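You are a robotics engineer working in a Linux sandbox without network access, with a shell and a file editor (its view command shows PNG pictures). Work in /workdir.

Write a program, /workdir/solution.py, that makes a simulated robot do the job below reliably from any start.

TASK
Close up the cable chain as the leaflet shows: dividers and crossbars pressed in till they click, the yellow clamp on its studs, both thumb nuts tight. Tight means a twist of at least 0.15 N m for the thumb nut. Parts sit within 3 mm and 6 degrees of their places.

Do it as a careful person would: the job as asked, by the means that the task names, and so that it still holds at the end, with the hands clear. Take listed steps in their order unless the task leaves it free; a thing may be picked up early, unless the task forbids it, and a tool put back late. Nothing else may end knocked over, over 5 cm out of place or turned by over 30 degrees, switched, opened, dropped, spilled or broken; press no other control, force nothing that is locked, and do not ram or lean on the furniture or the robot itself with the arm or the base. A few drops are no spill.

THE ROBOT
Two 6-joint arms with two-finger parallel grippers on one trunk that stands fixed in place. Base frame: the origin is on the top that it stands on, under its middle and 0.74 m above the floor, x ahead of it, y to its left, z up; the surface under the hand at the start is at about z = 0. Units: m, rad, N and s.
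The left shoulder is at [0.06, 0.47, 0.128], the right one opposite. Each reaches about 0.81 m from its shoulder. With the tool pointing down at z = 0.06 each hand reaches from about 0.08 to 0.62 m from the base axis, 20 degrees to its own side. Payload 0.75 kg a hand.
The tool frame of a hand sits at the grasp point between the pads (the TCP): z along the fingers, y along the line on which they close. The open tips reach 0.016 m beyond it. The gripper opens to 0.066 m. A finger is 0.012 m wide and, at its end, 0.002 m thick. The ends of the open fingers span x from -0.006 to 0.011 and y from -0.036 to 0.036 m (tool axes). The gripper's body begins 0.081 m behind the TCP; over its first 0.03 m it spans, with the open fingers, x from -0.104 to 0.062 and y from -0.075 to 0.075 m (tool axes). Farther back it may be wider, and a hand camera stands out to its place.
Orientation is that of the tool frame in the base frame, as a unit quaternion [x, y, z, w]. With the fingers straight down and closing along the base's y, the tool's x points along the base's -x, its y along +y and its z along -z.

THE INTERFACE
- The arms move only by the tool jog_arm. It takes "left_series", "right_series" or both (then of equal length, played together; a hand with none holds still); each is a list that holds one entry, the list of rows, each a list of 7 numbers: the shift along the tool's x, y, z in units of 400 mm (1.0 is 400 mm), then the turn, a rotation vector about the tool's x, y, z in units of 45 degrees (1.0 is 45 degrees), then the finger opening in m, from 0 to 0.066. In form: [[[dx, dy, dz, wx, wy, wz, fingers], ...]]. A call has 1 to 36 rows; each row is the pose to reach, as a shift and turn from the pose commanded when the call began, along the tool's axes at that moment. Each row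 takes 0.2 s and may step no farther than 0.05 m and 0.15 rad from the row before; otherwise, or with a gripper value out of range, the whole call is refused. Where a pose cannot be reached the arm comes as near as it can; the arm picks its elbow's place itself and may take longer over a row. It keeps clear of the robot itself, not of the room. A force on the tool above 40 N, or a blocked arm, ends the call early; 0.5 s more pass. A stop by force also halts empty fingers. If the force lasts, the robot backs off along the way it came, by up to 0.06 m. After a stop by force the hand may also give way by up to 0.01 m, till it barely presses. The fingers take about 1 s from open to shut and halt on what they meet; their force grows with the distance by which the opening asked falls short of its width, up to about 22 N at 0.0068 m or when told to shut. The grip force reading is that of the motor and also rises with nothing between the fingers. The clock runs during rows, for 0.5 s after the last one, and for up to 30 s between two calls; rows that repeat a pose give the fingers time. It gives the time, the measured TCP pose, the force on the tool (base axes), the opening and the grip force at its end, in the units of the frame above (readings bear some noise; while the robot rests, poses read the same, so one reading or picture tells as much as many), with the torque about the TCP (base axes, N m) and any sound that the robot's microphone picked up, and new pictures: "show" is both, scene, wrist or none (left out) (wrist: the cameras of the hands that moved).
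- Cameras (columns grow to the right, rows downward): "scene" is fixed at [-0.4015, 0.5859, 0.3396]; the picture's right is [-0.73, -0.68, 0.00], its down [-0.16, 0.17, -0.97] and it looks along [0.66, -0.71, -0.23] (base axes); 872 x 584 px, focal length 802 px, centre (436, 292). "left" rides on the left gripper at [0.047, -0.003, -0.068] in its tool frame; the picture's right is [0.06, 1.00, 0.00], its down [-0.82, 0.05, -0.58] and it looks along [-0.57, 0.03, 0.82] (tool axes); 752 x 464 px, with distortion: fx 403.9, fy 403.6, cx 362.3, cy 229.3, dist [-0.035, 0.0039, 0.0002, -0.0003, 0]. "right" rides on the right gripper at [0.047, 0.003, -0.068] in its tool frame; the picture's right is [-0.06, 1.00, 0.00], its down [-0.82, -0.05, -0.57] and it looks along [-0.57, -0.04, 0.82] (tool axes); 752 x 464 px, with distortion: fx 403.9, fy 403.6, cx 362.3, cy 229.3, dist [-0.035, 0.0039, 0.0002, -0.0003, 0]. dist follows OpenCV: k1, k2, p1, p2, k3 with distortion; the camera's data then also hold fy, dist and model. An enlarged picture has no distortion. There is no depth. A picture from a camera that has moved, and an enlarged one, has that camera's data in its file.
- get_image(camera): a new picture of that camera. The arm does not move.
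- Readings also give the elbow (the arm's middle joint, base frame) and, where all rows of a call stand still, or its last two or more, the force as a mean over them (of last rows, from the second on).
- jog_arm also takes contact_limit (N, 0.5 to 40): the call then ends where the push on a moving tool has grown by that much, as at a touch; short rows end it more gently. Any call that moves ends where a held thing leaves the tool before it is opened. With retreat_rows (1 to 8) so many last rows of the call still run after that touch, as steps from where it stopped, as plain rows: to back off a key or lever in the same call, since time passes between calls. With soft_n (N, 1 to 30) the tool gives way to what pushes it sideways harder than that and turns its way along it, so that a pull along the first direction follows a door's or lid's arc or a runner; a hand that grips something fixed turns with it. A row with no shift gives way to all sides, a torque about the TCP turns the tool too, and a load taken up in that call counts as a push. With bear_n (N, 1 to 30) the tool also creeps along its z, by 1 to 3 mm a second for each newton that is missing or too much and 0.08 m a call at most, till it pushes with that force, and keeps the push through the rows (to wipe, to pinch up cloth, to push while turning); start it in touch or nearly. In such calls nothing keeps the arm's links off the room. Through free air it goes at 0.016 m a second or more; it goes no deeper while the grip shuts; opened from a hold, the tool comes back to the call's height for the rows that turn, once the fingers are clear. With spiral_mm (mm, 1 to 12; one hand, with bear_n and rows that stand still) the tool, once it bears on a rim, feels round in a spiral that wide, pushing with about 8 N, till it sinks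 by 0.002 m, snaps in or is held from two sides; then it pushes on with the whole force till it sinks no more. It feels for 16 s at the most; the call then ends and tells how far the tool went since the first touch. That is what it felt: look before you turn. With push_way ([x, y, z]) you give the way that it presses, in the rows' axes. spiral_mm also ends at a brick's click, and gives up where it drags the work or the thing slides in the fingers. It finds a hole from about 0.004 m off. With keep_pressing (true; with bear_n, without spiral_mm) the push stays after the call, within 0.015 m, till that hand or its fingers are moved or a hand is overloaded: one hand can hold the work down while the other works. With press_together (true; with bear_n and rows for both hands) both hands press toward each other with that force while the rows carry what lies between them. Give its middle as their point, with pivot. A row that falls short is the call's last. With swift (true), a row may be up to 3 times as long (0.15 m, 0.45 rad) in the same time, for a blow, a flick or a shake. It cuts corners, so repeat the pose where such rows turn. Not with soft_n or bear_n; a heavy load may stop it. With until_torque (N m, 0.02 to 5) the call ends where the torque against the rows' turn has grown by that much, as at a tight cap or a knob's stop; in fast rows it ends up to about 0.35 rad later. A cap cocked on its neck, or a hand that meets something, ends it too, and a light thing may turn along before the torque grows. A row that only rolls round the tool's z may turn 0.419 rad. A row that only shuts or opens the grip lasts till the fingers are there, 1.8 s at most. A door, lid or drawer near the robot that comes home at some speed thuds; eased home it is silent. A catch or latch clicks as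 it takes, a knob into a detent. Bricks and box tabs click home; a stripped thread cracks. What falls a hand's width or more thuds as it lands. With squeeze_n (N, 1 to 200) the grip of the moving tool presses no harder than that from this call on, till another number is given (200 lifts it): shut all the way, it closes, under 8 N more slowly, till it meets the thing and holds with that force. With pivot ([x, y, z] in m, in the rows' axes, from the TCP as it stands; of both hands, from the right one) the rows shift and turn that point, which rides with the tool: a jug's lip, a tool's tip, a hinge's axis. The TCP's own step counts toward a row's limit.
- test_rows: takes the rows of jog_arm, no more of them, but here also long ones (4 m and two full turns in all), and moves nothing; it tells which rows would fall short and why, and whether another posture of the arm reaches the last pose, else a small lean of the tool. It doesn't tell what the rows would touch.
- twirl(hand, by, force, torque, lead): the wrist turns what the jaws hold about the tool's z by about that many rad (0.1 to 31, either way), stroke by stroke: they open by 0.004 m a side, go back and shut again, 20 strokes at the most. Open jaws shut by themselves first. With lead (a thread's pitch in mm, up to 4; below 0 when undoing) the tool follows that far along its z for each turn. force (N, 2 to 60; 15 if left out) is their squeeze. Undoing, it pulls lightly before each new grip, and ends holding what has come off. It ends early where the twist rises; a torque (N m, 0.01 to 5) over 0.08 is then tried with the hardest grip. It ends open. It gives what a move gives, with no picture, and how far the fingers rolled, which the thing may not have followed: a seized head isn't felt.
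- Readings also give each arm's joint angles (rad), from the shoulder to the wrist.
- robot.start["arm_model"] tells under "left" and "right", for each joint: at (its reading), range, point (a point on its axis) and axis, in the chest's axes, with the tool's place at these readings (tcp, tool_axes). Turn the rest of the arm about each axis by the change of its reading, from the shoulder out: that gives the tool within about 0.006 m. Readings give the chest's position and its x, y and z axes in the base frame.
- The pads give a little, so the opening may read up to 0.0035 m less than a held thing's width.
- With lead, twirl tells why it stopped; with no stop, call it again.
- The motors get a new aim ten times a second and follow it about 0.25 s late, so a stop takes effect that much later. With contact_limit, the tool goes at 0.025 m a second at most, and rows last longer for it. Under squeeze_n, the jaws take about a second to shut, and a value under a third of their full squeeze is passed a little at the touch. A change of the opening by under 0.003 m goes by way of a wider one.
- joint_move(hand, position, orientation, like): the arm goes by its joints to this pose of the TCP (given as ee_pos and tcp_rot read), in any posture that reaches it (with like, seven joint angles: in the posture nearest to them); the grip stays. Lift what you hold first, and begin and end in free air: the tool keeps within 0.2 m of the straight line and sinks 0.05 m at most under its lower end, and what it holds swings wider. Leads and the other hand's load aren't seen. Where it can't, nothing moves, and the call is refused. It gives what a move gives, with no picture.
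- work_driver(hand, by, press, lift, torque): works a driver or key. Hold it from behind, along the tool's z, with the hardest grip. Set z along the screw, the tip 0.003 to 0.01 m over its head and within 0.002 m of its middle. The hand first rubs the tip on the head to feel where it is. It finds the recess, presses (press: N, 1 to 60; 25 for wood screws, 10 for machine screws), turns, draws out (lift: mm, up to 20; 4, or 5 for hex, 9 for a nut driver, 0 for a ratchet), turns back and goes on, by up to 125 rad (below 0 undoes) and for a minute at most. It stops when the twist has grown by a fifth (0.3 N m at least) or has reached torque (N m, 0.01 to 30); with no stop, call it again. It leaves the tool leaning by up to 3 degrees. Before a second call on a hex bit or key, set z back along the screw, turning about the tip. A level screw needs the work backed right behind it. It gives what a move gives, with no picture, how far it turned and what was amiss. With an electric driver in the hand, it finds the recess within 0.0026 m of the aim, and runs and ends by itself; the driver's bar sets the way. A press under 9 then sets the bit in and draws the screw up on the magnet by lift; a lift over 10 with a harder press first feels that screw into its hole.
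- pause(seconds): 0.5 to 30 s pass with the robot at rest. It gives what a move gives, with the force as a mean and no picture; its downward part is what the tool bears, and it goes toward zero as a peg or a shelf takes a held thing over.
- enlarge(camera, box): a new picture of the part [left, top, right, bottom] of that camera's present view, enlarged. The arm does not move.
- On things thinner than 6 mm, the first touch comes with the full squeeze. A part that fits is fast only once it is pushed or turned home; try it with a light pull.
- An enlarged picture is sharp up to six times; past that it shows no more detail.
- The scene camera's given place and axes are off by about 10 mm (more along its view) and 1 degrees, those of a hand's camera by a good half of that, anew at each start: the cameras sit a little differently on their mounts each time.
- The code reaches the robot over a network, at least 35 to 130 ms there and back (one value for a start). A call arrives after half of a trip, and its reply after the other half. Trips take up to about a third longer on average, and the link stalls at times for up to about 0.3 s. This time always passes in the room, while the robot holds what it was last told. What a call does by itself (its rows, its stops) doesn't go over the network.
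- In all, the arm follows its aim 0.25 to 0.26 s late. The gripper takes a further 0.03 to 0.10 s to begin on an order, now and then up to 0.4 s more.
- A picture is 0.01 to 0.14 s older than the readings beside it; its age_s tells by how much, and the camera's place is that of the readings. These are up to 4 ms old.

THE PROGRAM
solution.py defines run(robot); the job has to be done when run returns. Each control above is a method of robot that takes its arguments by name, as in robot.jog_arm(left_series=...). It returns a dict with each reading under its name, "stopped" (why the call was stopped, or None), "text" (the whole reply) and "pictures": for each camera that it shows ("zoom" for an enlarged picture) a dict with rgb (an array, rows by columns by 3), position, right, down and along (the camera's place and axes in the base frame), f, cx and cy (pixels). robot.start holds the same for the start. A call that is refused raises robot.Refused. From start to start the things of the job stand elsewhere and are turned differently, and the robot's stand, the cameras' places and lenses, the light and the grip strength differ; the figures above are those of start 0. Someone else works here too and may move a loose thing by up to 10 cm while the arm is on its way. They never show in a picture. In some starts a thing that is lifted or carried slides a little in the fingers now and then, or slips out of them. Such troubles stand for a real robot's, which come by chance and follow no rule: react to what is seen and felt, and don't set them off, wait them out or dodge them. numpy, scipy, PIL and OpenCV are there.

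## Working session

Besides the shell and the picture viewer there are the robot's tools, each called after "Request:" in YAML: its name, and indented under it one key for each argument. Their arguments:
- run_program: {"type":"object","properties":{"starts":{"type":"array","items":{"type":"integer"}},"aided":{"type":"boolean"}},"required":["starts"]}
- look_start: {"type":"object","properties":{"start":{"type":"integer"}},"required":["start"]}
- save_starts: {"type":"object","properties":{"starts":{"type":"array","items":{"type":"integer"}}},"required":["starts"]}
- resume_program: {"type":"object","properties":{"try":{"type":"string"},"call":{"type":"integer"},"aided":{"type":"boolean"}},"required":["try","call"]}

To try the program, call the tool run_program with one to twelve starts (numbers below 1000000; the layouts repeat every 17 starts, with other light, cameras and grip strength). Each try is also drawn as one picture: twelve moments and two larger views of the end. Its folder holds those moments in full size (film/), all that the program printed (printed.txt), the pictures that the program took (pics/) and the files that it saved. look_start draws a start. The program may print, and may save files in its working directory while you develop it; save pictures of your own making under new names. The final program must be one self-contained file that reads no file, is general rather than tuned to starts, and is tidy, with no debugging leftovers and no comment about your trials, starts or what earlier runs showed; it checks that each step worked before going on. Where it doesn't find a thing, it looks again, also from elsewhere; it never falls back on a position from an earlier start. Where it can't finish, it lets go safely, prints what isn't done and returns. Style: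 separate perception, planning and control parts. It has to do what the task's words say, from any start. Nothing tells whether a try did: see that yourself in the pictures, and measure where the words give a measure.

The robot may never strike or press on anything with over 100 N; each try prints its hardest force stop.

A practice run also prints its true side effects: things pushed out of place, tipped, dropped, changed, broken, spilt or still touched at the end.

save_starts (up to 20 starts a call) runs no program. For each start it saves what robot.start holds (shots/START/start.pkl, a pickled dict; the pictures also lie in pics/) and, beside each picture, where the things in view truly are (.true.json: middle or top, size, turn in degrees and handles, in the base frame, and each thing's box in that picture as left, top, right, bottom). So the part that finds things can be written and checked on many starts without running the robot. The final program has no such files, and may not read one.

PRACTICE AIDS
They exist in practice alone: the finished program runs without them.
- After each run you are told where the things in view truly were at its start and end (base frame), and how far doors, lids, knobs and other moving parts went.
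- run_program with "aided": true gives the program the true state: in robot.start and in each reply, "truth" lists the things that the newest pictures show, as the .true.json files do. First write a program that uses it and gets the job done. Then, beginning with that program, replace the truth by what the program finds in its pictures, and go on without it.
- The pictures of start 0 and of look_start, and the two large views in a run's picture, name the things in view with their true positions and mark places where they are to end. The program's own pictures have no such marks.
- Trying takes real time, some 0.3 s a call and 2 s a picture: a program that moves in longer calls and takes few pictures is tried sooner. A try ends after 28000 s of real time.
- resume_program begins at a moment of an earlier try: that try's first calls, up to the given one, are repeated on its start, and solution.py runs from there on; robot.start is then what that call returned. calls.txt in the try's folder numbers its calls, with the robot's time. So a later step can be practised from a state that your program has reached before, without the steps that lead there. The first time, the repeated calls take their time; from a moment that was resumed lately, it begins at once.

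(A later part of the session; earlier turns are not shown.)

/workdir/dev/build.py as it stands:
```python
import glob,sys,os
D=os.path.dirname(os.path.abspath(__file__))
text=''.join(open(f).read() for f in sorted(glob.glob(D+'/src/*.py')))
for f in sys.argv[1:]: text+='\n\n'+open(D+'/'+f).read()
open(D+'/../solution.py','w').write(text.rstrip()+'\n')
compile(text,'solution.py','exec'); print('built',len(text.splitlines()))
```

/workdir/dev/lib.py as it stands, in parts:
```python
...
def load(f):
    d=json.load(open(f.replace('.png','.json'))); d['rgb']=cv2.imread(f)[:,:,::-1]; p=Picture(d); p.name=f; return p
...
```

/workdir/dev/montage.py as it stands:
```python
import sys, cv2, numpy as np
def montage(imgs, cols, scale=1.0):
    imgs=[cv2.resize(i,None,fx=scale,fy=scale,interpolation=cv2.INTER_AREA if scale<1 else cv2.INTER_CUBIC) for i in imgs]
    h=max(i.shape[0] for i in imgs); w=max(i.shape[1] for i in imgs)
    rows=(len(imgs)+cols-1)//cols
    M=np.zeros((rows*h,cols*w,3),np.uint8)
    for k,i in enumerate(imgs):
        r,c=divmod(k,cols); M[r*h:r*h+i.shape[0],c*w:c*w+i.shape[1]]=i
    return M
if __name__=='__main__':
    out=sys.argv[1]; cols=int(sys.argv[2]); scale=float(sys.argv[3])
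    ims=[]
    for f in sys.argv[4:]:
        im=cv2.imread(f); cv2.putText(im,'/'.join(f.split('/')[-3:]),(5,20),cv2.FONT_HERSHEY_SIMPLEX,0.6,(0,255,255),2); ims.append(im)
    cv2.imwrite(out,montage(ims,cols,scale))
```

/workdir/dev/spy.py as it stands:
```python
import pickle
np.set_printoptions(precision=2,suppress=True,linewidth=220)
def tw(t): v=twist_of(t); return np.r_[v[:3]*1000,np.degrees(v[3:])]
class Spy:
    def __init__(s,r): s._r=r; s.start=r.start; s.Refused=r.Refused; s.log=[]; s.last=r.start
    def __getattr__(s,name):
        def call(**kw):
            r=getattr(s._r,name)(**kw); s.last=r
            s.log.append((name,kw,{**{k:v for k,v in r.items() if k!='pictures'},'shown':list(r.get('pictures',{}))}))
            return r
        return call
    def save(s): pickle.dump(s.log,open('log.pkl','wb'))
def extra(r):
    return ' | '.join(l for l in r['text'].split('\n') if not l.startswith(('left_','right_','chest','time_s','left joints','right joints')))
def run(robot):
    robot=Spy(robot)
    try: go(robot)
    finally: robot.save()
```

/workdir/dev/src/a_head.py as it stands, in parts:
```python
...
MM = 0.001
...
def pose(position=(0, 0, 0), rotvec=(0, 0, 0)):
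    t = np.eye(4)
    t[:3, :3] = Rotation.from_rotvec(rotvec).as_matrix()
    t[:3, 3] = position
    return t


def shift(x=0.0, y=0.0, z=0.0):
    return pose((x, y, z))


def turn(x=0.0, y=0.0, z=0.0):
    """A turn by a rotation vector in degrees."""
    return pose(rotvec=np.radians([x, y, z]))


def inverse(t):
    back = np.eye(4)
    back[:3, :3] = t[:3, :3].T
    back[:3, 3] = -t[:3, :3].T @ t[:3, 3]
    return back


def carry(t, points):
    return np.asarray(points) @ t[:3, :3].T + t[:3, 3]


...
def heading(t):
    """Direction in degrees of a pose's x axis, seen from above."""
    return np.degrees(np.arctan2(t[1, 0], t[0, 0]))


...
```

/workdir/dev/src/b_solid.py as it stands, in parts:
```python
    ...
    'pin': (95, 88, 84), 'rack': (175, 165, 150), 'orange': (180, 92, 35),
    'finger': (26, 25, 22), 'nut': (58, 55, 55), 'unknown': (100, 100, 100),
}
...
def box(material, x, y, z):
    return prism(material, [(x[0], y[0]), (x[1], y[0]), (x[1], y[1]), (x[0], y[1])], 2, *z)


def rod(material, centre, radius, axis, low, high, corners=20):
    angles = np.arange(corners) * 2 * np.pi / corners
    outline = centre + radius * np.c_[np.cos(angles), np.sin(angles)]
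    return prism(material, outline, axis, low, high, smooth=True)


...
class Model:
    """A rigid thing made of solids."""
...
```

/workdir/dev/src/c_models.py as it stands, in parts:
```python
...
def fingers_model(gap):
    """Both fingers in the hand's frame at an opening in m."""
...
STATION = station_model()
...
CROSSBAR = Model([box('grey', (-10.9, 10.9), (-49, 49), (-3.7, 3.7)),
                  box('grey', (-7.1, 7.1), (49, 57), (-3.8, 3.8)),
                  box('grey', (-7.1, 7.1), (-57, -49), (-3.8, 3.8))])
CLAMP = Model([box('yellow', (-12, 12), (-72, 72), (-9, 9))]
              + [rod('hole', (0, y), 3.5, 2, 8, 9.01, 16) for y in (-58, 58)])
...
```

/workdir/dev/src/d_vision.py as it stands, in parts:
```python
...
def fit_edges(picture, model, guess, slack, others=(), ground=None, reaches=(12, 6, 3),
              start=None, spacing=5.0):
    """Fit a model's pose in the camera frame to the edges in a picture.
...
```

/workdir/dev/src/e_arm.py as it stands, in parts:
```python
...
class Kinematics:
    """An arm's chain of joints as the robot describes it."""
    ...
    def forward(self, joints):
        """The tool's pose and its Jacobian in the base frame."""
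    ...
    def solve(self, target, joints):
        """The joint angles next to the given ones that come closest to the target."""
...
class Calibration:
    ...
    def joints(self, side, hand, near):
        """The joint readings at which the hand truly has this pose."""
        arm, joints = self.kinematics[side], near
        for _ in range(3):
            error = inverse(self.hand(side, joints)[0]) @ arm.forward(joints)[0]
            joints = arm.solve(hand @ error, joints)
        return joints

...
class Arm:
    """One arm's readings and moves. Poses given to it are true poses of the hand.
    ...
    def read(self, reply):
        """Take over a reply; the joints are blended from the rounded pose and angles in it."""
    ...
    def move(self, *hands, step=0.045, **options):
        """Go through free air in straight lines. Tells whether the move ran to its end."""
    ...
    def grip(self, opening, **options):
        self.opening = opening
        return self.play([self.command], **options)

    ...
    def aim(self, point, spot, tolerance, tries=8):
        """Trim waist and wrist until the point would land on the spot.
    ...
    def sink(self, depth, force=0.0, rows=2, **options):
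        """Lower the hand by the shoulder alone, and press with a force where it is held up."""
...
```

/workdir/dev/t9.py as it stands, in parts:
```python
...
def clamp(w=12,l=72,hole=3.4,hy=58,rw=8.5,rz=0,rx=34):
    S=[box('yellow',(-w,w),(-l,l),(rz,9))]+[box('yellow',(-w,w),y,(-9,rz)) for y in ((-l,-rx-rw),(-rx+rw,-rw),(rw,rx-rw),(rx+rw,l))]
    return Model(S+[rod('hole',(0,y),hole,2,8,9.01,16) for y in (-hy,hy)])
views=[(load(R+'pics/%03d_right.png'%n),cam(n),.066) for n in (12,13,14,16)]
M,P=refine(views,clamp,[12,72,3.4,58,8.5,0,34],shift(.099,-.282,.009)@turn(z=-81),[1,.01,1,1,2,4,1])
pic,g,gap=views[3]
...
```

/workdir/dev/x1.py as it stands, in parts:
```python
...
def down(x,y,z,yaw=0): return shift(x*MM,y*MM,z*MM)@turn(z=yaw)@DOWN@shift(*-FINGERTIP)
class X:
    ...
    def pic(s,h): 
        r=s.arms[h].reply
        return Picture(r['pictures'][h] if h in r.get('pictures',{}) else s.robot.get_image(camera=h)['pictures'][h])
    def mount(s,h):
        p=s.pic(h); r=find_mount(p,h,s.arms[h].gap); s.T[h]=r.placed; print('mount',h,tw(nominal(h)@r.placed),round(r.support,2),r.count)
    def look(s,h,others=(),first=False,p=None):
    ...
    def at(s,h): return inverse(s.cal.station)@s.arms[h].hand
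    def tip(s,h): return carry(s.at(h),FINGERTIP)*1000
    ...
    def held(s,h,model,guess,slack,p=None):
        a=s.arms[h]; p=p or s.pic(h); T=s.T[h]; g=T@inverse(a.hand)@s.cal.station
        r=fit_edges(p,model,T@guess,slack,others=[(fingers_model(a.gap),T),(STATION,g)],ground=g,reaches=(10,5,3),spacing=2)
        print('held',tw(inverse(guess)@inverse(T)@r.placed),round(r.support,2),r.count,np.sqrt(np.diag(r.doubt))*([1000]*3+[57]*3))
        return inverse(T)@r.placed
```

View /workdir/pics/m1.png

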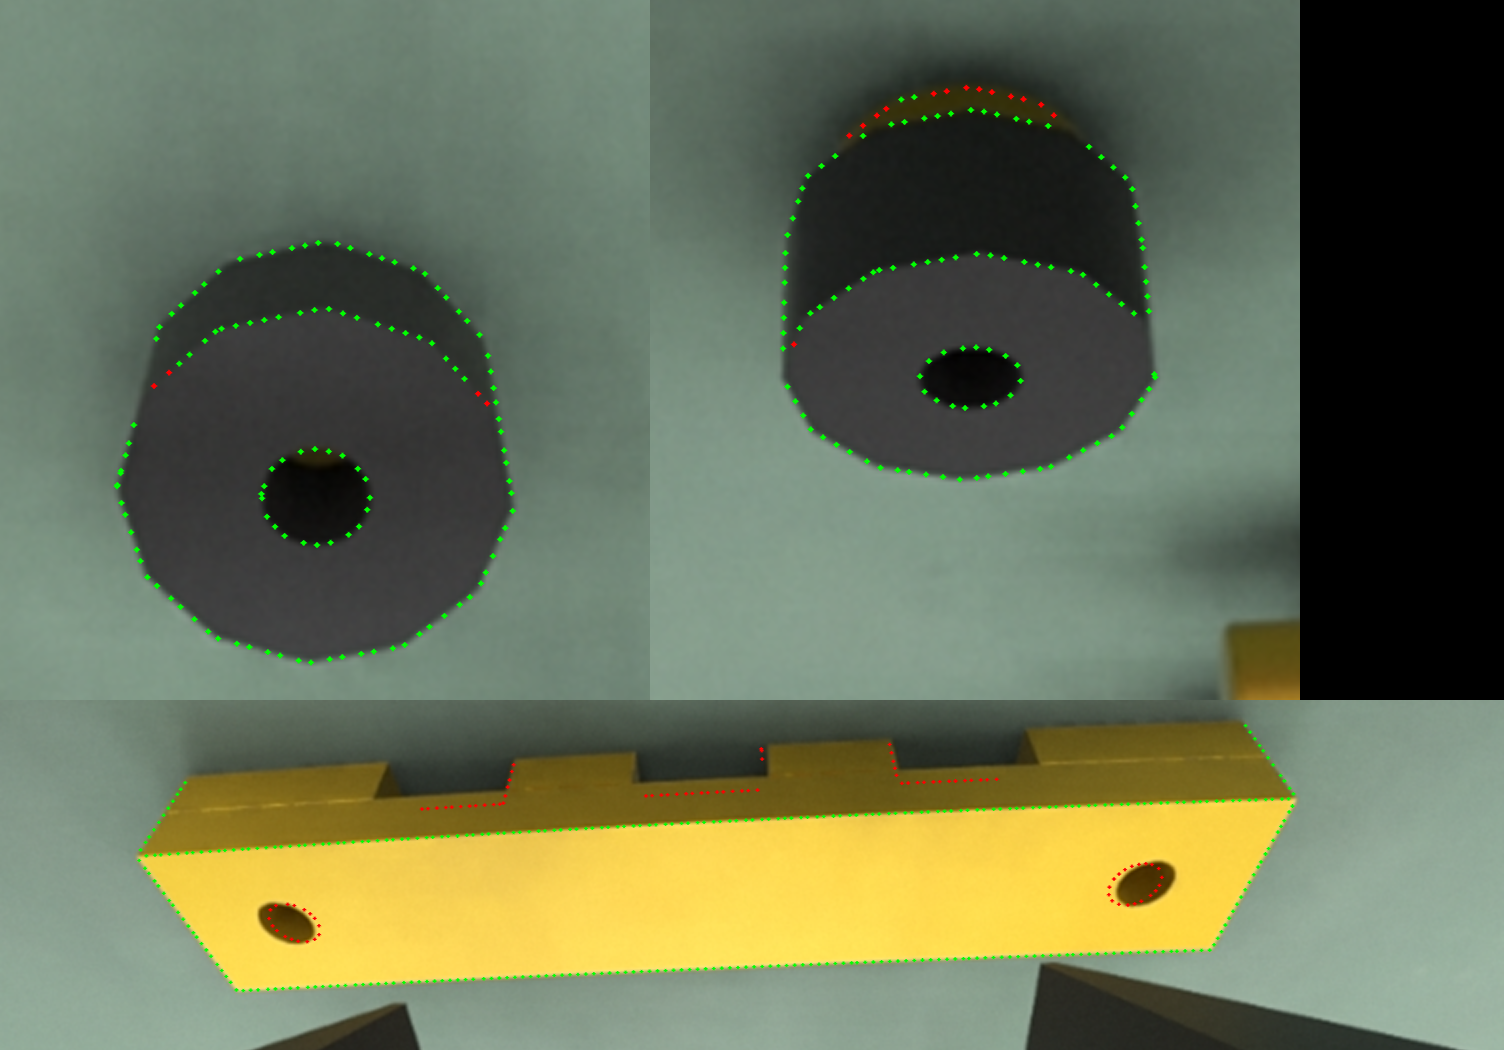

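```bash
cd /workdir/dev && python3 - <<'EOF'
s=open('src/b_solid.py').read()
s=s.replace("'nut': (58, 55, 55), 'unknown'","'nut': (58, 55, 55), 'bore': (70, 50, 6),\n    'unknown'")
open('src/b_solid.py','w').write(s)
s=open('t9.py').read()
s=s.replace("rod('hole',(0,y),hole","rod('bore',(0,y),hole").replace("(-l,l)","(-72,72)").replace("(-l,-rx","(-72,-rx").replace("rw,l)","rw,72)").replace("MM*3])","MM*.3])").replace("[12,72,3.4,58,8.5,0,34]","[12,72,3.4,58,8.5,0.5,34]")
open('t9.py','w').write(s)
EOF
python3 t9.py; python3 -c "
import cv2
im=cv2.imread('/workdir/pics/m1.png'); cv2.imwrite('/workdir/pics/m1.png',im[700:])"
```

```text
[12.13 -3.17  9.22  3.33] [array([-5.44,  5.58, -0.44,  0.  ,  0.  , -0.86]), array([-5.83,  5.1 ,  0.77,  0.  ,  0.  , -1.21])]
[ 11.95  72.     3.58  58.15 -49.44  -2.14  34.08] [array([ 2.5 ,  3.64,  2.38,  0.  ,  0.  , -0.04]), array([ 1.16,  4.94,  0.85,  0.  ,  0.  , -0.31]), array([ 0.73,  4.55,  0.59,  0.  ,  0.  , -0.08]), array([ 0.69,  4.3 ,  0.87,  0.  ,  0.  , -0.12])]
```

View /workdir/pics/m1.png

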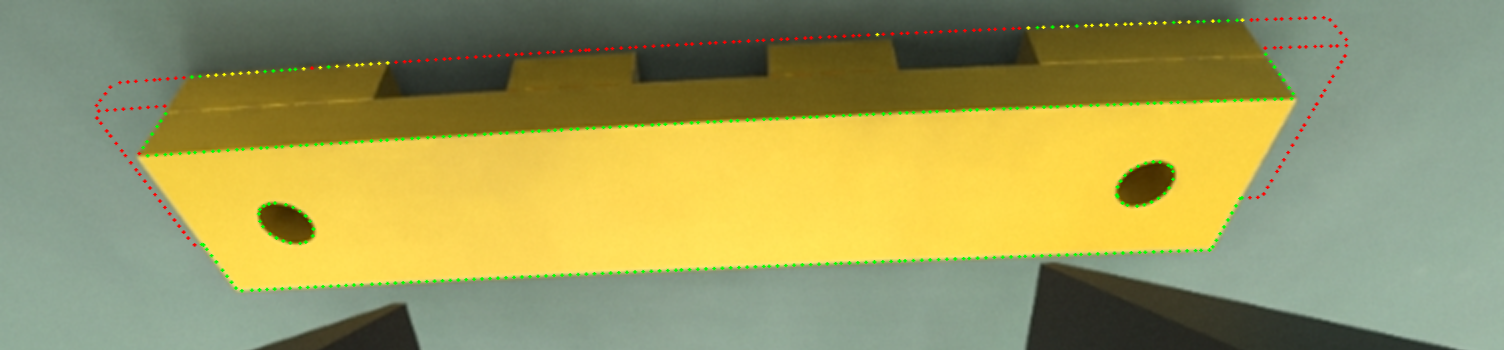

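```bash
cd /workdir/dev && python3 - <<'EOF'
s=open('src/c_models.py').read()
i=s.index('CLAMP = Model')
s=s[:i]+'''CLAMP = Model([box('yellow', (-12, 12), (-72, 72), (0, 9))]
              + [box('yellow', (-12, 12), y, (-9, 0))
                 for y in ((-72, -42.4), (-25.6, -8.4), (8.4, 25.6), (42.4, 72))]
              + [rod('bore', (0, y), 3.55, 2, 8, 9.01, 16) for y in (-58, 58)])
NUT = Model([rod('nut', (0, 0), 12.05, 2, -3, 8, 12), rod('brass', (0, 0), 9.1, 2, -8, -3, 12),
             rod('hole', (0, 0), 3.3, 2, 7, 8.01, 12)])

'''
open('src/c_models.py','w').write(s)
EOF
cat >> x1.py <<'EOF'
    def loose(s,h,model,guess,slack=[.01,.01,.002,.02,.02,.1],reaches=(24,12,5,3),others=()):
        a=s.arms[h]; p=s.pic(h); T=s.T[h]; g=T@inverse(a.hand); W=g@s.cal.station
        r=fit_edges(p,model,g@guess,slack,others=[(fingers_model(a.gap),T),(STATION,W)]+[(m,g@t) for m,t in others],ground=W,reaches=reaches,spacing=3)
        B=inverse(g)@r.placed; print('loose',tw(inverse(guess)@B),round(r.support,2),r.count,np.sqrt(np.diag(r.doubt))*([1000]*3+[57]*3))
        return B
    def take(s,h,model,B,rel,opening,slack=[.002,.003,.002,.03,.03,.03]):
        a=s.arms[h]; a.opening=opening
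        a.move(shift(z=.12)@B@rel,shift(z=.06)@B@rel,show='wrist'); B=s.loose(h,model,B)
        a.move(shift(z=.02)@B@rel,step=.03,show='wrist'); B=s.loose(h,model,B,reaches=(8,4,3))
        a.move(B@rel,step=.015); print('at grasp',tw(inverse(B@rel)@a.hand))
        a.grip(0.0); print(a.gap,extra(a.reply)); G=inverse(a.hand)@B
        a.move(shift(z=.08)@a.hand,step=.03,show='wrist')
        return s.held(h,model,G,slack)
EOF
cat > e4.py <<'EOF'
def go(robot):
    T=robot.start['truth']
    d=np.array([t['centre'] for t in T if 'divider' in t['name']])
    x=X(robot,shift(d[0,0]+.15,d[:,1].mean(),0)); L,R=x.arms['left'],x.arms['right']; S=lambda: x.cal.station
    h='right'; A=R
    def where(tag): print(tag,tw(inverse(seat)@x.at(h)@G).round(1),A.force,(A.lag*1000).round(0),extra(A.reply))
    Z=lambda:(x.at(h)@G)[2,3]
    L.move(down(330,400,200,0))
    R.move(down(330,-420,260,-30),show='wrist'); x.mount(h)
    R.move(S()@down(-40,-180,150,0),show='wrist'); x.look(h,first=True)
    G=x.take(h,CLAMP,shift(.099,-.282,.009)@turn(z=-81),down(0,-22,-5,90),0.04)
    seat=shift(0,-.215,.025)@turn(z=-90); goal=lambda z: S()@shift(z=z*MM)@seat@inverse(G)
    R.move(goal(70),goal(40),show='wrist'); p=x.look(h,[(CLAMP,G)]); G=x.held(h,CLAMP,G,[.002,.002,.002,.03,.03,.03],p)
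    R.move(goal(35),step=.03); where('hover')
    R.move(goal(35),step=.03); where('hover')
    ok=R.aim(G[:3,3],carry(S(),np.array([0,-215,57])*MM),0.25*MM); where('aim')
    R.sink(Z()-0.052,show='wrist'); where('sunk')
    R.sink(0.003,3); where('sunk')
    if Z()<0.052:
        R.move(goal(2),step=.01,show='wrist'); where('down')
    R.grip(0.04,show='wrist'); where('open')
    R.move(shift(z=.08)@R.hand,step=.03,show='wrist'); x.look(h,[(CLAMP,inverse(x.at(h))@seat)]); x.loose(h,CLAMP,S()@seat,[.003]*3+[.03]*3)
    G=x.take(h,NUT,shift(.27,-.269,.008)@turn(z=-156),turn(z=156-6+15)@down(2.5,0,-3,0),0.04,[.002,.002,.002,.03,.03,.1])
    print('G',G[:3,3]*1000)
    seat=shift(-.058,-.215,.056)@turn(z=heading(x.at(h)@G)-heading(x.at(h))+180)
    R.move(goal(40),goal(12),show='wrist'); p=x.look(h,[(NUT,G),(CLAMP,inverse(x.at(h))@shift(0,-.215,.025)@turn(z=-90))]); G=x.held(h,NUT,G,[.002,.002,.002,.03,.03,.1],p)
    R.move(goal(3),step=.03); where('hover')
    ok=R.aim(G[:3,3],carry(S(),np.array([-58,-215,56])*MM),0.25*MM); where('aim')
    R.sink(Z()-0.054,show='wrist'); where('sunk')
    R.sink(0.002,3,show='wrist'); where('sunk')
    for k in range(4):
        t0=R.reply['time_s']
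        R.read(robot.twirl(hand=h,by=31 if k else 8,force=15,torque=0.25,lead=1.0)); R.command=R.joints.copy()
        where('twirl %.0f s'%(R.reply['time_s']-t0)); print(R.gap,R.reply['stopped'])
        robot.get_image(camera=h)
        if R.reply['stopped']: break
    R.opening=.04
    R.move(shift(z=.06)@R.hand,step=.03,show='wrist')
    R.move(down(330,-420,200,0))
    h='left'; A=L
    L.move(S()@down(-60,330,260,60),show='wrist'); x.mount('left')
    L.move(S()@down(-40,60,150,0),show='wrist'); x.look('left',first=True)
    for (bx,by,yaw),y,off in zip(((.3,.352,1),(.248,.358,0),(.392,.355,-2)),(90,30,-30),((0,0),(1.2,0),(0,1.2))):
        G=x.take(h,CROSSBAR,shift(bx,by,.012)@turn(z=yaw),down(0,22,-3,-90),0.034)
        seat=shift(0,y*MM,.05)@turn(z=90)
        L.move(goal(50),goal(16),show='wrist'); p=x.look(h,[(CROSSBAR,G)]); G=x.held(h,CROSSBAR,G,[.001,.001,.001,.01,.01,.01],p)
        L.move(goal(11),step=.03); where('hover')
        ok=L.aim(G[:3,3],carry(S(),np.array([off[0],y+off[1],57])*MM),0.3*MM); where('aim')
        L.sink(Z()-0.053); where('sunk')
        L.sink(max(0.001,Z()-.051),3,show='wrist'); where('press')
        if y==30:
            for f in (8,14,20,26):
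                L.sink(0.001,f); where('press %d'%f)
            L.sink(0.0001,0)
        L.grip(0.034); where('open')
        L.move(S()@down(-20,y,66,0),step=.03,show='wrist'); x.loose(h,CROSSBAR,S()@seat,[.003]*3+[.03]*3)
        L.opening=0.0; L.move(S()@down(0,y,62,0),step=.03); L.grip(0.0); L.move(S()@down(0,y,58,0),step=.03)
        L.sink(0.003)
        for f in (4,8,12,16,20,25):
            L.sink(0.001,f); print(f,x.tip(h).round(1),L.force,extra(L.reply))
            if 'heard' in L.reply['text']: break
        L.opening=0.034
        L.move(S()@down(-20,y,80,0),step=.03,show='wrist'); x.loose(h,CROSSBAR,S()@seat,[.003]*3+[.03]*3)
EOF
python3 build.py spy.py x1.py e4.py
```

```text
built 884
```

Request:
run_program:
  starts: [1]
  aided: true

```text
start 1: the program ran to its end; ended at 271 s after 143 calls; force stops 0; side effects: none; picture: runs/022_start1/film.png
truly, at the start (base frame, m): hose clamp middle [0.099, -0.282, 0.009], turned -81.0 degrees; hose divider middle [0.205, 0.135, 0.026], turned 0.0 degrees; hose divider middle [0.205, 0.091, 0.026], turned 0.0 degrees; hose divider middle [0.205, 0.047, 0.026], turned 0.0 degrees; hose divider middle [0.205, 0.003, 0.026], turned 0.0 degrees; hose divider middle [0.205, -0.041, 0.026], turned 0.0 degrees; hose divider middle [0.205, -0.085, 0.026], turned 0.0 degrees; crossbar middle [0.139, 0.337, 0.004], turned 14.0 degrees; crossbar middle [0.248, 0.358, 0.012], turned 0.0 degrees; crossbar middle [0.3, 0.352, 0.012], turned 1.0 degrees; crossbar middle [0.467, 0.308, 0.004], turned -27.0 degrees; crossbar middle [0.392, 0.355, 0.012], turned -2.0 degrees; thumb nut middle [0.382, -0.298, 0.008], turned 81.0 degrees; thumb nut middle [0.27, -0.269, 0.008], turned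 -156.0 degrees; cable chain leaflet middle [0.558, -0.044, 0.133], turned -90.0 degrees
truly, at the end (base frame, m): hose clamp middle [0.355, -0.19, 0.025], turned -89.0 degrees; hose divider middle [0.205, 0.135, 0.026], turned 0.0 degrees; hose divider middle [0.205, 0.091, 0.026], turned 0.0 degrees; hose divider middle [0.205, 0.047, 0.026], turned 0.0 degrees; hose divider middle [0.205, 0.003, 0.026], turned 0.0 degrees; hose divider middle [0.205, -0.041, 0.026], turned 0.0 degrees; hose divider middle [0.205, -0.085, 0.026], turned 0.0 degrees; crossbar middle [0.139, 0.337, 0.004], turned 14.0 degrees; crossbar middle [0.356, 0.047, 0.054], turned 81.0 degrees; crossbar middle [0.357, 0.105, 0.054], turned 79.0 degrees; crossbar middle [0.467, 0.308, 0.004], turned -27.0 degrees; crossbar middle [0.356, -0.013, 0.054], turned 81.0 degrees; thumb nut middle [0.382, -0.298, 0.008], turned 81.0 degrees; thumb nut middle [0.297, -0.19, 0.047], turned -81.0 degrees; cable chain leaflet middle [0.558, -0.044, 0.133], turned -90.0 degrees
[0.03 0.05 0.11 0.18 0.57 0.03]
hover [ 0.4 -0.4  8.6 -0.2 -0.8  0.2] [  9.7 -13.6  -0.4] [ -4. -34.  10.  -7.  -4.   0.] 
aim [-1.2 -2.1  9.7 -0.7 -0.3  0.3] [ 1.9 -3.5  1.5] [-7. -6. -0. -6.  1. -1.] 
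sunk [-0.2 -1.6  6.8 -0.4 -0.8  0.3] [-6.7 10.7  4.8] [-5. 22. -1. -5. -2. -1.] 
press [ 0.1 -1.2  3.  -0.2 -1.2  0.3] [-6.3 11.5  5. ] [-6. 23. -0. -4.  1. -1.] 
press 8 [-0.1 -1.2  2.9 -0.1 -1.4  0.3] [-7.6 11.3  7. ] [-5. 28.  3. -4. -3. -1.] 
press 14 [-0.3 -1.4  2.7  0.1 -1.6  0.2] [-9.4 14.4 12.4] [-5. 37.  7. -4. -7. -1.] 
press 20 [-0.4 -1.4  2.7  0.2 -1.8  0.2] [-7.9 14.1 16.5] [-5. 49.  5. -4. -5. -0.] 
press 26 [-0.2 -1.5  2.5  0.5 -2.1  0.1] [-6.9 10.3 20.3] [-5. 58.  7. -4. -9.  2.] 
open [-0.3 -1.5  2.   0.6 -2.3 -0. ] [-4.2  6.4  1. ] [-5. 12.  1. -4. -1.  4.] 
loose [-0.6  -0.39  4.17 -4.47  0.09 -0.23] 0.85 220 [0.08 2.99 0.2  0.33 1.71 0.04]
4 [ 0.1 29.6 58.3] [-7.8 10.9  4.9] 
8 [ 0.3 29.4 58.3] [-5.2  6.6  9.8] 
12 [ 0.4 29.4 58.3] [-1.6  2.7 13.3] 
16 [ 0.4 29.4 58.3] [-2.5  4.  16.7] 
20 [ 0.4 29.3 58.2] [-9.2 12.7 15.2] 
25 [ 0.6 29.2 58.3] [-9.3 12.8 18.5] 
loose [-8.23 -1.02  4.26 -4.28 -0.41 -8.89] 0.85 202 [0.09 0.23 0.24 0.33 1.65 0.05]
loose [ 8.37 -3.4   0.77 -0.31  0.26 -0.65] 0.95 212 [0.06 0.11 0.26 0.25 0.9  0.05]
loose [-0.31  0.23 -0.02  0.18 -0.45 -0.01] 0.97 255 [0.04 0.07 0.13 0.13 0.7  0.04]
at grasp [-1.36 -1.36  0.57  0.21 -0.35  0.2 ]
0.021 
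held [-1.18 -0.02 -0.9  -1.55 -0.29  1.27] 0.53 187 [0.03 0.05 0.15 0.15 0.54 0.04]
look left 0.69 505 miss [ 0.   -0.42  0.12 -0.08  0.17 -0.03] after [-0.15 -0.09 -0.03 -0.03  0.11 -0.01]
held [ 0.19 -0.56  1.57  1.37  0.   -0.1 ] 0.62 229 [0.03 0.04 0.11 0.14 0.53 0.04]
hover [ 1.2 -1.5  7.9 -0.6 -0.4  0.4] [ 3.1 -4.   4.9] [-4. 17. -0. -4.  3. -4.] 
aim [ 0.3 -1.5  8.5 -0.7 -0.3  0.2] [-2.7  4.7 -2.5] [-8. -5. -1. -3.  3. -2.] 
sunk [ 0.8 -1.3  6.6 -0.6 -0.7  0.3] [-8.7 14.6  4.2] [-7. 22. -0. -2. -3. -4.] 
press [ 0.7 -1.5  2.4 -0.3 -1.1  0.5] [-8.8 15.1  4.4] [-6. 20.  7. -2. -4. -7.] 
open [ 1.5 -0.9 -4.5  0.1 -1.7  0.2] [-3.   5.8  2. ] [-6.  8.  7. -2. -5. -3.] 
loose [ 0.36 -0.31  3.99 -4.67  0.07 -0.04] 0.87 232 [0.08 2.98 0.16 0.3  1.71 0.04]
4 [  1.  -30.7  58. ] [-8.5 13.3  4. ] 
8 [  1.1 -30.8  58. ] [-9.2 15.   6.1] 
12 [  1.  -30.9  57.9] [ 0.6  0.  15.1] 
16 [  0.8 -31.   58.1] [-8.1 13.6 11.6] 
20 [  0.6 -31.   58.1] [-0.4  1.2 20.3] 
25 [  0.7 -31.1  58.1] [ 2.  -0.9 25.6] 
loose [-8.04 -0.96  4.06 -4.41 -0.2  -8.82] 0.85 203 [0.08 0.18 0.22 0.39 1.69 0.04]
```

```bash
cd /workdir/runs/022_start1; head -75 printed.txt | cut -c1-420; ls pics/*.png | xargs -n1 basename | tr '\n' ' '
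```

```text
mount right [ 6.53  0.31 -5.07 -0.2   0.37 -0.45] 0.89 328
look right 0.81 801 miss [-0.23  2.37  0.13  0.8  -2.44 -0.72] after [ 0.09  0.    0.03 -0.   -0.04  0.  ]
loose [ 1.88  4.22 -0.08  0.   -0.28  0.09] 1.0 240 [0.11 0.47 0.23 0.33 0.81 0.04]
loose [-0.53  0.32  0.1  -0.01  0.14 -0.09] 1.0 296 [0.08 0.37 0.11 0.17 0.59 0.03]
at grasp [-2.1  -1.09 -0.13  0.12 -0.46  0.11]
0.0235 
held [ 1.09  0.71  0.14 -0.02  0.1   0.68] 0.98 379 [0.05 0.31 0.07 0.1  0.43 0.02]
look right 0.79 363 miss [ 0.11  0.12 -0.32  0.02 -0.05 -0.06] after [ 0.02  0.   -0.02  0.01 -0.02 -0.01]
held [-0.02 -0.19  0.15 -0.13 -0.    0.  ] 0.94 364 [0.06 0.31 0.07 0.1  0.45 0.02]
hover [-2.7 -3.2 32.6 -0.6 -0.   0.1] [-0.1  1.9  2.9] [-3. 11.  5.  2. -5. -2.] 
hover [-1.1 -1.2 36.1  0.1 -0.   0.2] [ 5.9  5.5 -3.1] [ -5. -26.   4.   8.  -5.  -4.] 
aim [-0.5  0.5 37.3  0.   0.2 -0.1] [-1.7 -0.8 -1.3] [-1. -5. -1.  3.  2. -2.] 
sunk [ 0.9 -0.6 25.2 -1.1 -1.   0. ] [-3.5 -2.9  1.3] [-0. 12. -3.  4.  0.  1.] 
sunk [ 0.6 -0.2 19.5 -1.4 -1.3  0.1] [-0.5 -1.5  1.5] [-1. 13. -3.  5.  5.  1.] 
down [-0.6  0.   0.4 -0.3 -0.1 -0.2] [2.5 1.1 8.4] [ 2. 10.  8.  4. -6. -1.] 
open [-3.1  0.3 -0.1  0.1  0.4 -0.1] [4.4 3.9 3.8] [-1.  9.  6.  3.  7. -1.] 
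look right 0.85 552 miss [-0.32  0.07  0.51  0.01 -0.05 -0.04] after [-0.02 -0.04  0.11 -0.02 -0.02 -0.02]
loose [-0.43 -0.6   0.47 -0.4  -0.17 -0.36] 0.87 165 [0.16 0.78 0.4  0.65 1.08 0.07]
loose [-0.82  7.13 -1.29  0.05 -0.06 -1.27] 0.98 130 [0.1  0.08 0.34 0.55 0.48 0.97]
loose [ 0.04 -0.07  0.61 -0.04 -0.   -0.38] 0.93 162 [0.07 0.05 0.16 0.39 0.33 0.7 ]
at grasp [-0.62 -0.26 -0.2   0.09  0.04  0.04]
0.0223 
held [ 0.17  0.65  0.18 -0.08 -0.24  0.14] 0.72 184 [0.05 0.03 0.1  0.34 0.47 0.58]
G [ 5.64 -0.   12.79]
look right 0.68 415 miss [ 0.45  0.37 -0.23 -0.1  -0.12  0.04] after [ 0.07 -0.06  0.01 -0.04 -0.03  0.02]
held [-0.01  0.02 -0.01 -0.05 -0.25 -0.2 ] 0.51 126 [0.06 0.04 0.16 0.43 0.55 0.77]
hover [ 1.1  0.4  1.8 -0.  -0.1  0.2] [0.4 0.5 3.5] [-2. 16.  0.  4. -1. -5.] 
aim [-0.8 -0.3  3.3 -0.1  0.3  0.3] [ 3.2  1.8 -0.4] [-2. -5. -1.  7.  5. -6.] 
sunk [ 0.1  0.2 -3.2  0.5 -0.6  0.2] [-3.4 -5.1  0.5] [-2. 12. -5.  7.  0. -6.] 
sunk [ 0.1  0.  -7.7  0.7 -0.9  0.2] [-3.2 -4.9  1.3] [-2. 13. -5.  7.  5. -7.] 
twirl 75 s [  -6.7    0.   -29.4    1.7   -0.2 -127.9] [0.4 0.9 0.2] [0. 0. 0. 0. 0. 0.] stopped: the force on the tool changed by as much as was asked; the commanded pose is now the measured one | fingers rolled: 4.206 | strokes: 4
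0.0657 the force on the tool changed by as much as was asked; the commanded pose is now the measured one
mount left [ 7.25 -7.34 -3.67  0.18 -0.45  0.73] 0.96 357
look left 0.8 1092 miss [-4.4  -8.33 -0.22  2.62  0.74 -2.05] after [-0.01  0.   -0.    0.    0.   -0.  ]
loose [ 9.34 -3.66  0.31 -0.41  0.14 -0.85] 1.0 203 [0.06 0.15 0.29 0.3  0.94 0.06]
loose [-0.45 -0.83 -0.46  0.79  0.02 -0.03] 0.99 243 [0.04 0.54 0.18 0.33 0.82 0.04]
at grasp [-1.9  -0.68 -0.1   0.14 -0.35  0.47]
0.0209 
held [-0.24  0.62  0.08 -1.15 -0.94  0.29] 0.55 186 [0.03 0.06 0.1  0.1  0.54 0.04]
look left 0.84 526 miss [-0.77 -0.68 -0.27  0.04  0.29 -0.08] after [-0.11 -0.04 -0.04 -0.01  0.12 -0.02]
held [ 0.15  0.4   1.07  0.55 -0.04 -0.25] 0.78 266 [0.03 0.06 0.09 0.13 0.56 0.03]
hover [ 0.7  0.2  9.  -0.2 -0.1  0.4] [ 7.1 -9.1 -2.1] [ -1. -24.  -1. -12.   3.   4.] 
aim [ 0.2 -1.6 10.2 -0.6  0.   0.3] [ 0.5 -0.4  0.1] [-4. -1. -3. -8.  0.  5.] 
sunk [ 0.6 -1.3  3.9 -0.2 -0.6  0.3] [-6.1  6.5  4.3] [-4. 22. -4. -8.  3.  4.] 
press [ 0.6 -1.5  2.8 -0.1 -0.7  0.3] [-4.3  6.4  6.3] [-4. 28. -4. -8.  2.  5.] 
open [ 1.1 -1.  -2.7  0.3 -1.2  0.3] [-4.2  4.2  1.3] [-4. 16. -4. -7.  3.  4.] 
loose [ 0.53 -0.38  4.51 -4.63  0.09  0.21] 0.87 227 [0.08 2.99 0.18 0.31 1.71 0.04]
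4 [-0.3 90.5 58.3] [-4.9  6.6  6.4] 
8 [-0.3 90.4 58.4] [-6.4  7.9  8.6] 
12 [-0.3 90.3 58.2] [-5.2  6.6 12.8] 
16 [-0.3 90.2 58.3] [-7.5  9.5 14.9] 
20 [-0.1 90.3 58.2] [-9.6 11.7 16.8] 
25 [-0.  90.2 58.3] [-9.5 12.  20. ] 
loose [-10.19  -0.86   4.35  -4.4   -0.06 -10.94] 0.87 202 [0.09 0.52 0.24 0.43 1.69 0.05]
loose [ 9.34 -4.76  2.46 -0.37  0.25 -0.69] 0.96 211 [0.06 0.11 0.27 0.25 0.91 0.05]
loose [ 0.61 -0.61 -0.56  0.78  0.06 -0.03] 0.96 239 [0.04 0.54 0.18 0.33 0.82 0.04]
at grasp [-2.06  0.82  0.22  0.05 -0.38  0.05]
0.0209 
held [-0.04  0.51 -0.56 -1.53  0.03 -0.32] 0.5 178 [0.04 0.07 0.14 0.13 0.61 0.04]
look left 0.71 456 miss [-0.   -0.23 -0.5   0.06 -0.04  0.01] after [ 0.01  0.03 -0.    0.02 -0.01  0.  ]
held [0.48 0.27 1.13 0.88 0.03 0.3 ] 0.77 269 [0.03 0.05 0.11 0.18 0.57 0.03]
hover [ 0.4 -0.4  8.6 -0.2 -0.8  0.2] [  9.7 -13.6  -0.4] [ -4. -34.  10.  -7.  -4.   0.] 
aim [-1.2 -2.1  9.7 -0.7 -0.3  0.3] [ 1.9 -3.5  1.5] [-7. -6. -0. -6.  1. -1.] 
sunk [-0.2 -1.6  6.8 -0.4 -0.8  0.3] [-6.7 10.7  4.8] [-5. 22. -1. -5. -2. -1.] 
press [ 0.1 -1.2  3.  -0.2 -1.2  0.3] [-6.3 11.5  5. ] [-6. 23. -0. -4.  1. -1.] 
press 8 [-0.1 -1.2  2.9 -0.1 -1.4  0.3] [-7.6 11.3  7. ] [-5. 28.  3. -4. -3. -1.] 
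press 14 [-0.3 -1.4  2.7  0.1 -1.6  0.2] [-9.4 14.4 12.4] [-5. 37.  7. -4. -7. -1.] 
press 20 [-0.4 -1.4  2.7  0.2 -1.8  0.2] [-7.9 14.1 16.5] [-5. 49.  5. -4. -5. -0.] 
press 26 [-0.2 -1.5  2.5  0.5 -2.1  0.1] [-6.9 10.3 20.3] [-5. 58.  7. -4. -9.  2.] 
open [-0.3 -1.5  2.   0.6 -2.3 -0. ] [-4.2  6.4  1. ] [-5. 12.  1. -4. -1.  4.] 
loose [-0.6  -0.39  4.17 -4.47  0.09 -0.23] 0.85 220 [0.08 2.99 0.2  0.33 1.71 0.04]
4 [ 0.1 29.6 58.3] [-7.8 10.9  4.9] 
8 [ 0.3 29.4 58.3] [-5.2  6.6  9.8] 
12 [ 0.4 29.4 58.3] [-1.6  2.7 13.3] 
16 [ 0.4 29.4 58.3] [-2.5  4.  16.7] 
000_left.png 000_right.png 000_scene.png 002_right.png 004_right.png 005_right.png 007_right.png 010_right.png 012_right.png 023_right.png 025_right.png 026_right.png 027_right.png 029_right.png 030_right.png 034_right.png 035_right.png 047_right.png 048_right.png 051_right.png 052_right.png 056_left.png 057_left.png 058_left.png 060_left.png 063_left.png 064_left.png 077_left.png 079_left.png 091_left.png 092_left.png 094_left.png 097_left.png 098_left.png 110_left.png 118_left.png 130_left.png 132_left.png 134_left.png 137_left.png 139_left.png 151_left.png 153_left.png 165_left.png 
```

```bash
cd /workdir/runs/022_start1/pics; python3 ../../../dev/montage.py /workdir/pics/m1.png 3 0.7 012_right.png 025_right.png 035_right.png 048_right.png 051_right.png 052_right.png 064_left.png 077_left.png 079_left.png
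```

```text
(no output)
```

View /workdir/pics/m1.png

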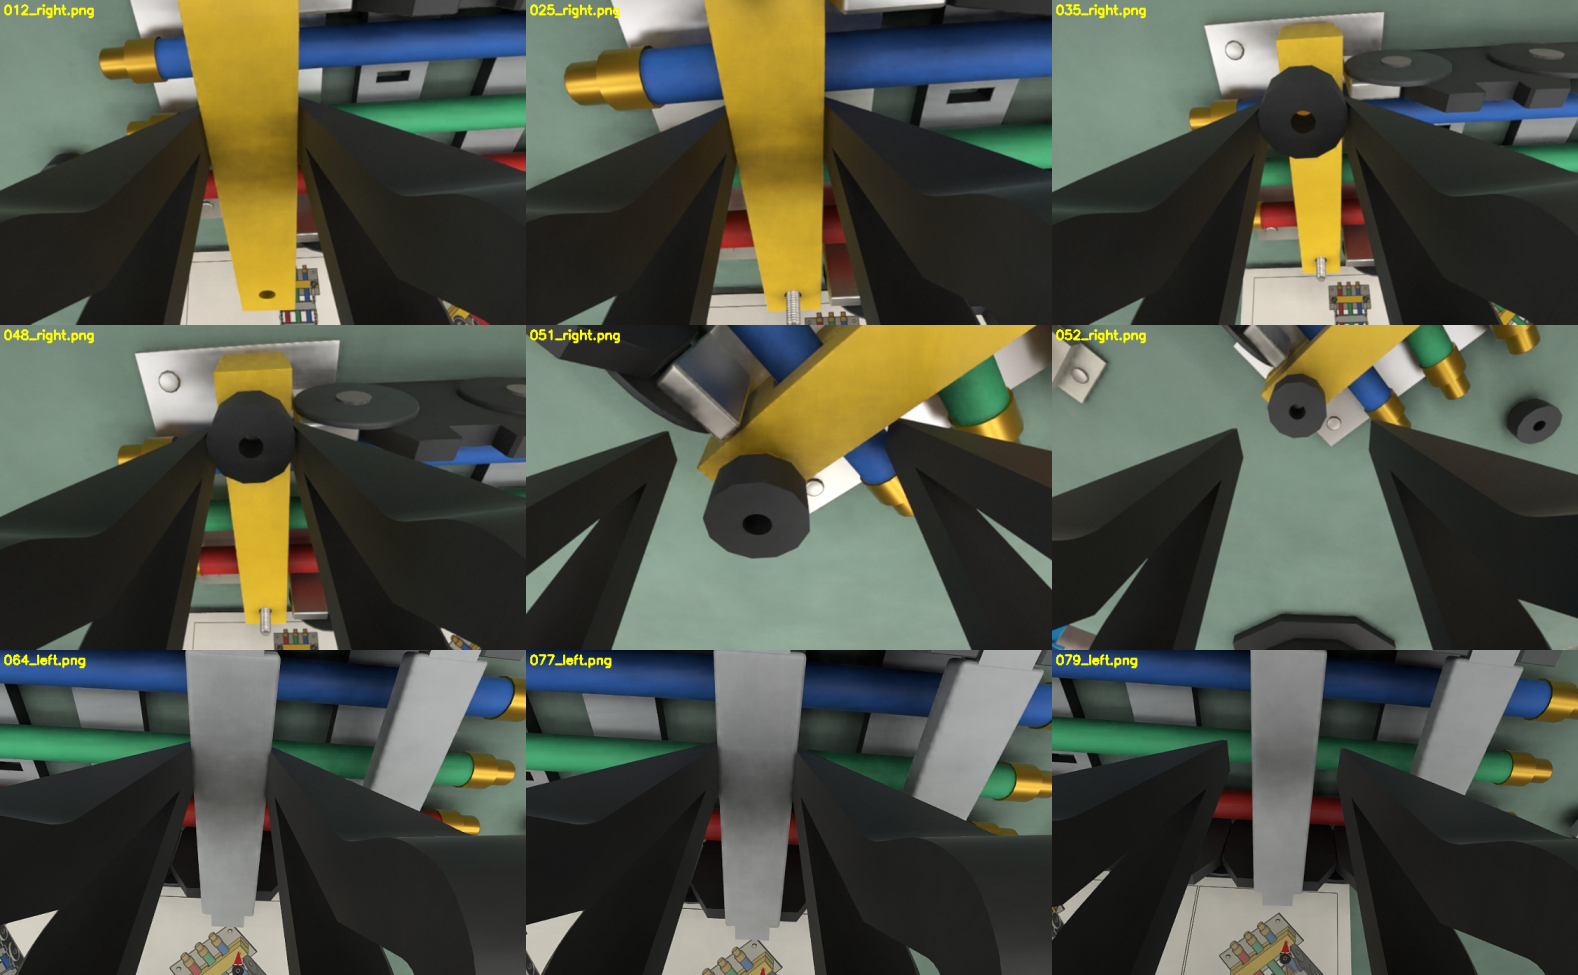

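```bash
cd /workdir/dev && cat > t10.py <<'EOF'
from lib import *
R='../runs/022_start1/'
st=pickle.load(open('../shots/1/start.pkl','rb'))
log=pickle.load(open(R+'log.pkl','rb'))
h='left'; K=Kinematics(st['arm_model'][h],st['chest position'])
class F: pass
a=Arm.__new__(Arm); a.side=h; a.kinematics=K
prev=None
for i,(n,kw,r) in enumerate(log):
    if n=='twirl': print(r['text'][:900])
    if h+'_series' not in kw: continue
    a.read(r); rows=np.array(kw[h+'_series'][0]); T=K.forward(a.joints)[0]
    if prev is not None and len(rows)<=3 and 60<i<100:
        # commanded joint change
        t=rows[-1]; Tn=Tp@pose(t[:3]*.4,t[3:6]*np.pi/4); dq=K.solve(Tn,prev)-prev
        print(i,len(rows),'cmd',(dq*1000).round(1),'got',((a.joints-prev)*1000).round(1),'dxyz',((T-Tp)[:3,3]*1000).round(2),r['shown'])
    prev=a.joints; Tp=T
EOF
python3 t10.py
```

```text
time_s: 130.5
left_ee_pos: [0.3283, 0.4017, 0.22]
left_tcp_rot: [0.0, 1.0, -0.013, 0.011]
left_wrist_force: [0.1, 0.1, 0.4]
left_moment: [0.01, 0.04, 0.0]
left_finger_gap: 0.0659
left_finger_force: 0.0
left_joint angles: [0.234, -0.29, 0.0, 1.902, 0.021, 1.501, 0.23]
left_elbow: [0.032, 0.4769, 0.4331]
right_ee_pos: [0.3008, -0.1945, 0.0399]
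right_tcp_rot: [0.903, 0.428, -0.03, -0.011]
right_wrist_force: [0.4, 0.9, 0.2]
right_moment: [0.16, -0.27, 0.08]
right_finger_gap: 0.0657
right_finger_force: 0.1
right_joint angles: [0.829, 0.23, 0.0, 1.932, 0.049, 1.026, 3.061]
right_elbow: [0.1452, -0.3769, 0.4068]
chest position: [0.0003, -0.0001, 0.1281]
chest axes: [[1.0, 0.0, 0.0], [0.0, 1.0, 0.0], [0.0, 0.0, 1.0]]
stopped: the force on the tool changed by as much as was asked; the commanded pose is now the measured one
fingers rolled: 4.206
strokes: 4
61 2 cmd [ 0.2 37.2 -2.4 -0.1  2.7  0.1] got [-0.  14.2 -1.2 -0.5 -0.4  0.2] dxyz [-0.17  0.37 -6.07] []
62 2 cmd [ 0.1  9.5 -1.2 -0.  -0.4  0. ] got [-0.3  3.3 -1.7 -0.   0.8 -0.2] dxyz [ 0.21 -0.02 -1.03] ['left']
63 1 cmd [0. 0. 0. 0. 0. 0.] got [ 0.2 11.9 -0.3 -0.1 -0.7  0.2] dxyz [-0.39  0.4  -5.29] []
64 3 cmd [  8.6 -74.7 -34.  -16.   54.1  23.8] got [  7.4 -34.  -23.  -14.6  47.1  29.2] dxyz [-0.53 -0.08 22.01] ['left']
65 3 cmd [-36.9  90.3 -62.    6.4  16.8 -46.5] got [-33.9  54.3 -70.    5.3  24.3 -48.7] dxyz [19.46 -0.97 -5.3 ] []
66 1 cmd [0. 0. 0. 0. 0. 0.] got [-0.4  0.1 -0.5  0.3 -0.1 -0.2] dxyz [ 0.2  -0.06  0.09] []
67 2 cmd [  4.7 -43.8  25.9   1.7 -20.6   2.7] got [  2.4  -5.7  14.9   0.1 -14.3   2.9] dxyz [-1.68  0.21 -1.58] []
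68 2 cmd [-1.5 49.5 -7.3  0.   4.4 -0. ] got [ 0.1 -0.   0.5  0.  -1.1  0.1] dxyz [ 0.01 -0.1  -0.12] []
69 2 cmd [ 0.1  2.2  0.5  0.  -1.1 -0. ] got [ 0.2  0.8 -1.2 -0.6  1.7  0.2] dxyz [-0.01  0.02 -0.03] []
70 2 cmd [ 0.2  7.4 -1.1  0.   1.7  0. ] got [ 0.1  0.8 -1.4  0.1  1.5  0. ] dxyz [ 0.01 -0.11  0.03] []
71 2 cmd [ 0.1  7.4 -1.4  0.   1.4  0. ] got [ 0.2  3.7 -5.7 -0.1  6.7  1. ] dxyz [ 0.05 -0.17 -0.1 ] []
72 2 cmd [ 0.2 10.3 -5.6  0.   6.7  0. ] got [-0.   0.5 -0.8  0.4  0.6  0.9] dxyz [ 0.04 -0.12  0.01] []
73 2 cmd [-0.   7.1 -0.8  0.   0.5 -0. ] got [ 0.   4.4 -7.1 -1.1  8.4  2.1] dxyz [ 0.31 -0.   -0.02] []
74 2 cmd [ 0.  12.7 -7.   0.1  8.3 -0. ] got [-0.3  3.6 -6.2  0.7  7.3 -2.3] dxyz [ 0.12 -0.14  0.1 ] []
77 3 cmd [  -7.4  128.1   36.5   12.9 -162.5  -28.9] got [  -9.1  128.5   30.5   13.5 -155.7  -35.3] dxyz [  9.71  -5.84 -34.49] ['left']
78 3 cmd [ 20.3  64.5  26.6 -23.3 -85.2  37.1] got [ 17.3  68.5  24.9 -17.3 -89.3  34.3] dxyz [  0.84  -1.94 -20.33] []
79 1 cmd [0. 0. 0. 0. 0. 0.] got [-0.  -0.2  2.  -0.  -1.7  0. ] dxyz [-0.42  0.21 -0.39] []
82 2 cmd [  7.2 -47.9  23.8 -14.8 -32.1   2.7] got [  7.2   0.9  17.4 -13.7 -26.2   3. ] dxyz [-0.5  -0.99 -5.48] []
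83 2 cmd [ -3.2  26.7 -11.9  -0.1  -1.    0.1] got [-0.2 -0.3  0.8 -2.3 -8.7  0.3] dxyz [ 1.3  -0.99 -0.11] []
84 2 cmd [ 5.1 -0.  -0.   0.   8.1 -0. ] got [ 1.9 -0.4  0.9 -0.7  2.8  2. ] dxyz [-1.09  0.19 -0.  ] []
85 2 cmd [-4.9 -0.   0.1 -0.  -8.   0. ] got [-3.5  0.6 -1.8  2.9  1.5 -4.1] dxyz [1.07 0.55 0.2 ] []
86 2 cmd [ 4.4 -0.   0.   0.   4.7 -0. ] got [ 4.5 -0.6  0.5 -2.   3.   5.4] dxyz [-1.91 -0.47  0.2 ] []
87 2 cmd [-5.3 -0.1  0.1 -0.1 -4.6  0. ] got [-1.4  0.  -0.8  0.2  2.1 -1.7] dxyz [0.45 0.55 0.22] []
88 2 cmd [-0.7 -0.   0.  -0.  -2.   0. ] got [-4.7 -0.1 -0.6  0.2 -6.1 -4.3] dxyz [2.67 0.15 0.16] []
89 2 cmd [ 6.1 -0.   0.   0.   8.6 -0. ] got [ 4.5 -0.1 -0.4 -1.5  6.1  5.4] dxyz [-2.22 -0.21  0.22] []
90 2 cmd [-4.3 -0.   0.1 -0.  -8.9  0. ] got [-1.2 -0.2 -0.2  1.8 -8.8 -1.7] dxyz [ 1.21 -1.38  0.09] []
91 2 cmd [ 2.  34.4 -1.9  0.1  1.1 -0. ] got [-0.2  6.  -0.7 -0.6  4.2  0. ] dxyz [-0.38  0.96 -2.77] []
92 2 cmd [-0.1  9.5 -0.6  0.   4.2 -0. ] got [ 0.8  8.4 -1.7 -1.3  1.4  0.6] dxyz [-0.32  0.17 -3.72] ['left']
93 2 cmd [ 0.9  7.8 -1.7 -0.   1.4  0. ] got [ 0.1  2.9 -4.9  0.3  5.  -0.1] dxyz [ 0.01 -0.21 -0.  ] []
94 2 cmd [ 0.2 13.5 -4.9  0.   5.  -0. ] got [ 0.   5.2 -8.6 -0.3  8.7 -0.1] dxyz [ 0.21 -0.22 -0.08] []
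95 2 cmd [ 0.1 15.9 -8.5  0.   8.7 -0. ] got [-0.2  3.7 -6.5  0.5  6.8 -1.3] dxyz [ 0.14 -0.14  0.01] []
96 2 cmd [-0.2 14.4 -6.4  0.   6.7 -0. ] got [-0.3  5.6 -9.1  0.  10.6 -2.4] dxyz [ 0.13  0.09 -0.13] []
97 2 cmd [ -0.5 -42.2 -10.    0.   11.   -0. ] got [ 0.2  1.6 -2.8 -0.1  2.4 -1.4] dxyz [ 0.04 -0.17  0.01] []
98 1 cmd [0. 0. 0. 0. 0. 0.] got [-0.2  1.2 -0.5  0.2  0.8 -0.1] dxyz [-0.02  0.12 -0.44] []
99 3 cmd [ -3.7 -95.9  38.3   5.2 -20.2  -1.4] got [ -2.9 -51.1  25.6   4.9 -14.2  -0.1] dxyz [-0.34  1.32 18.17] ['left']
```

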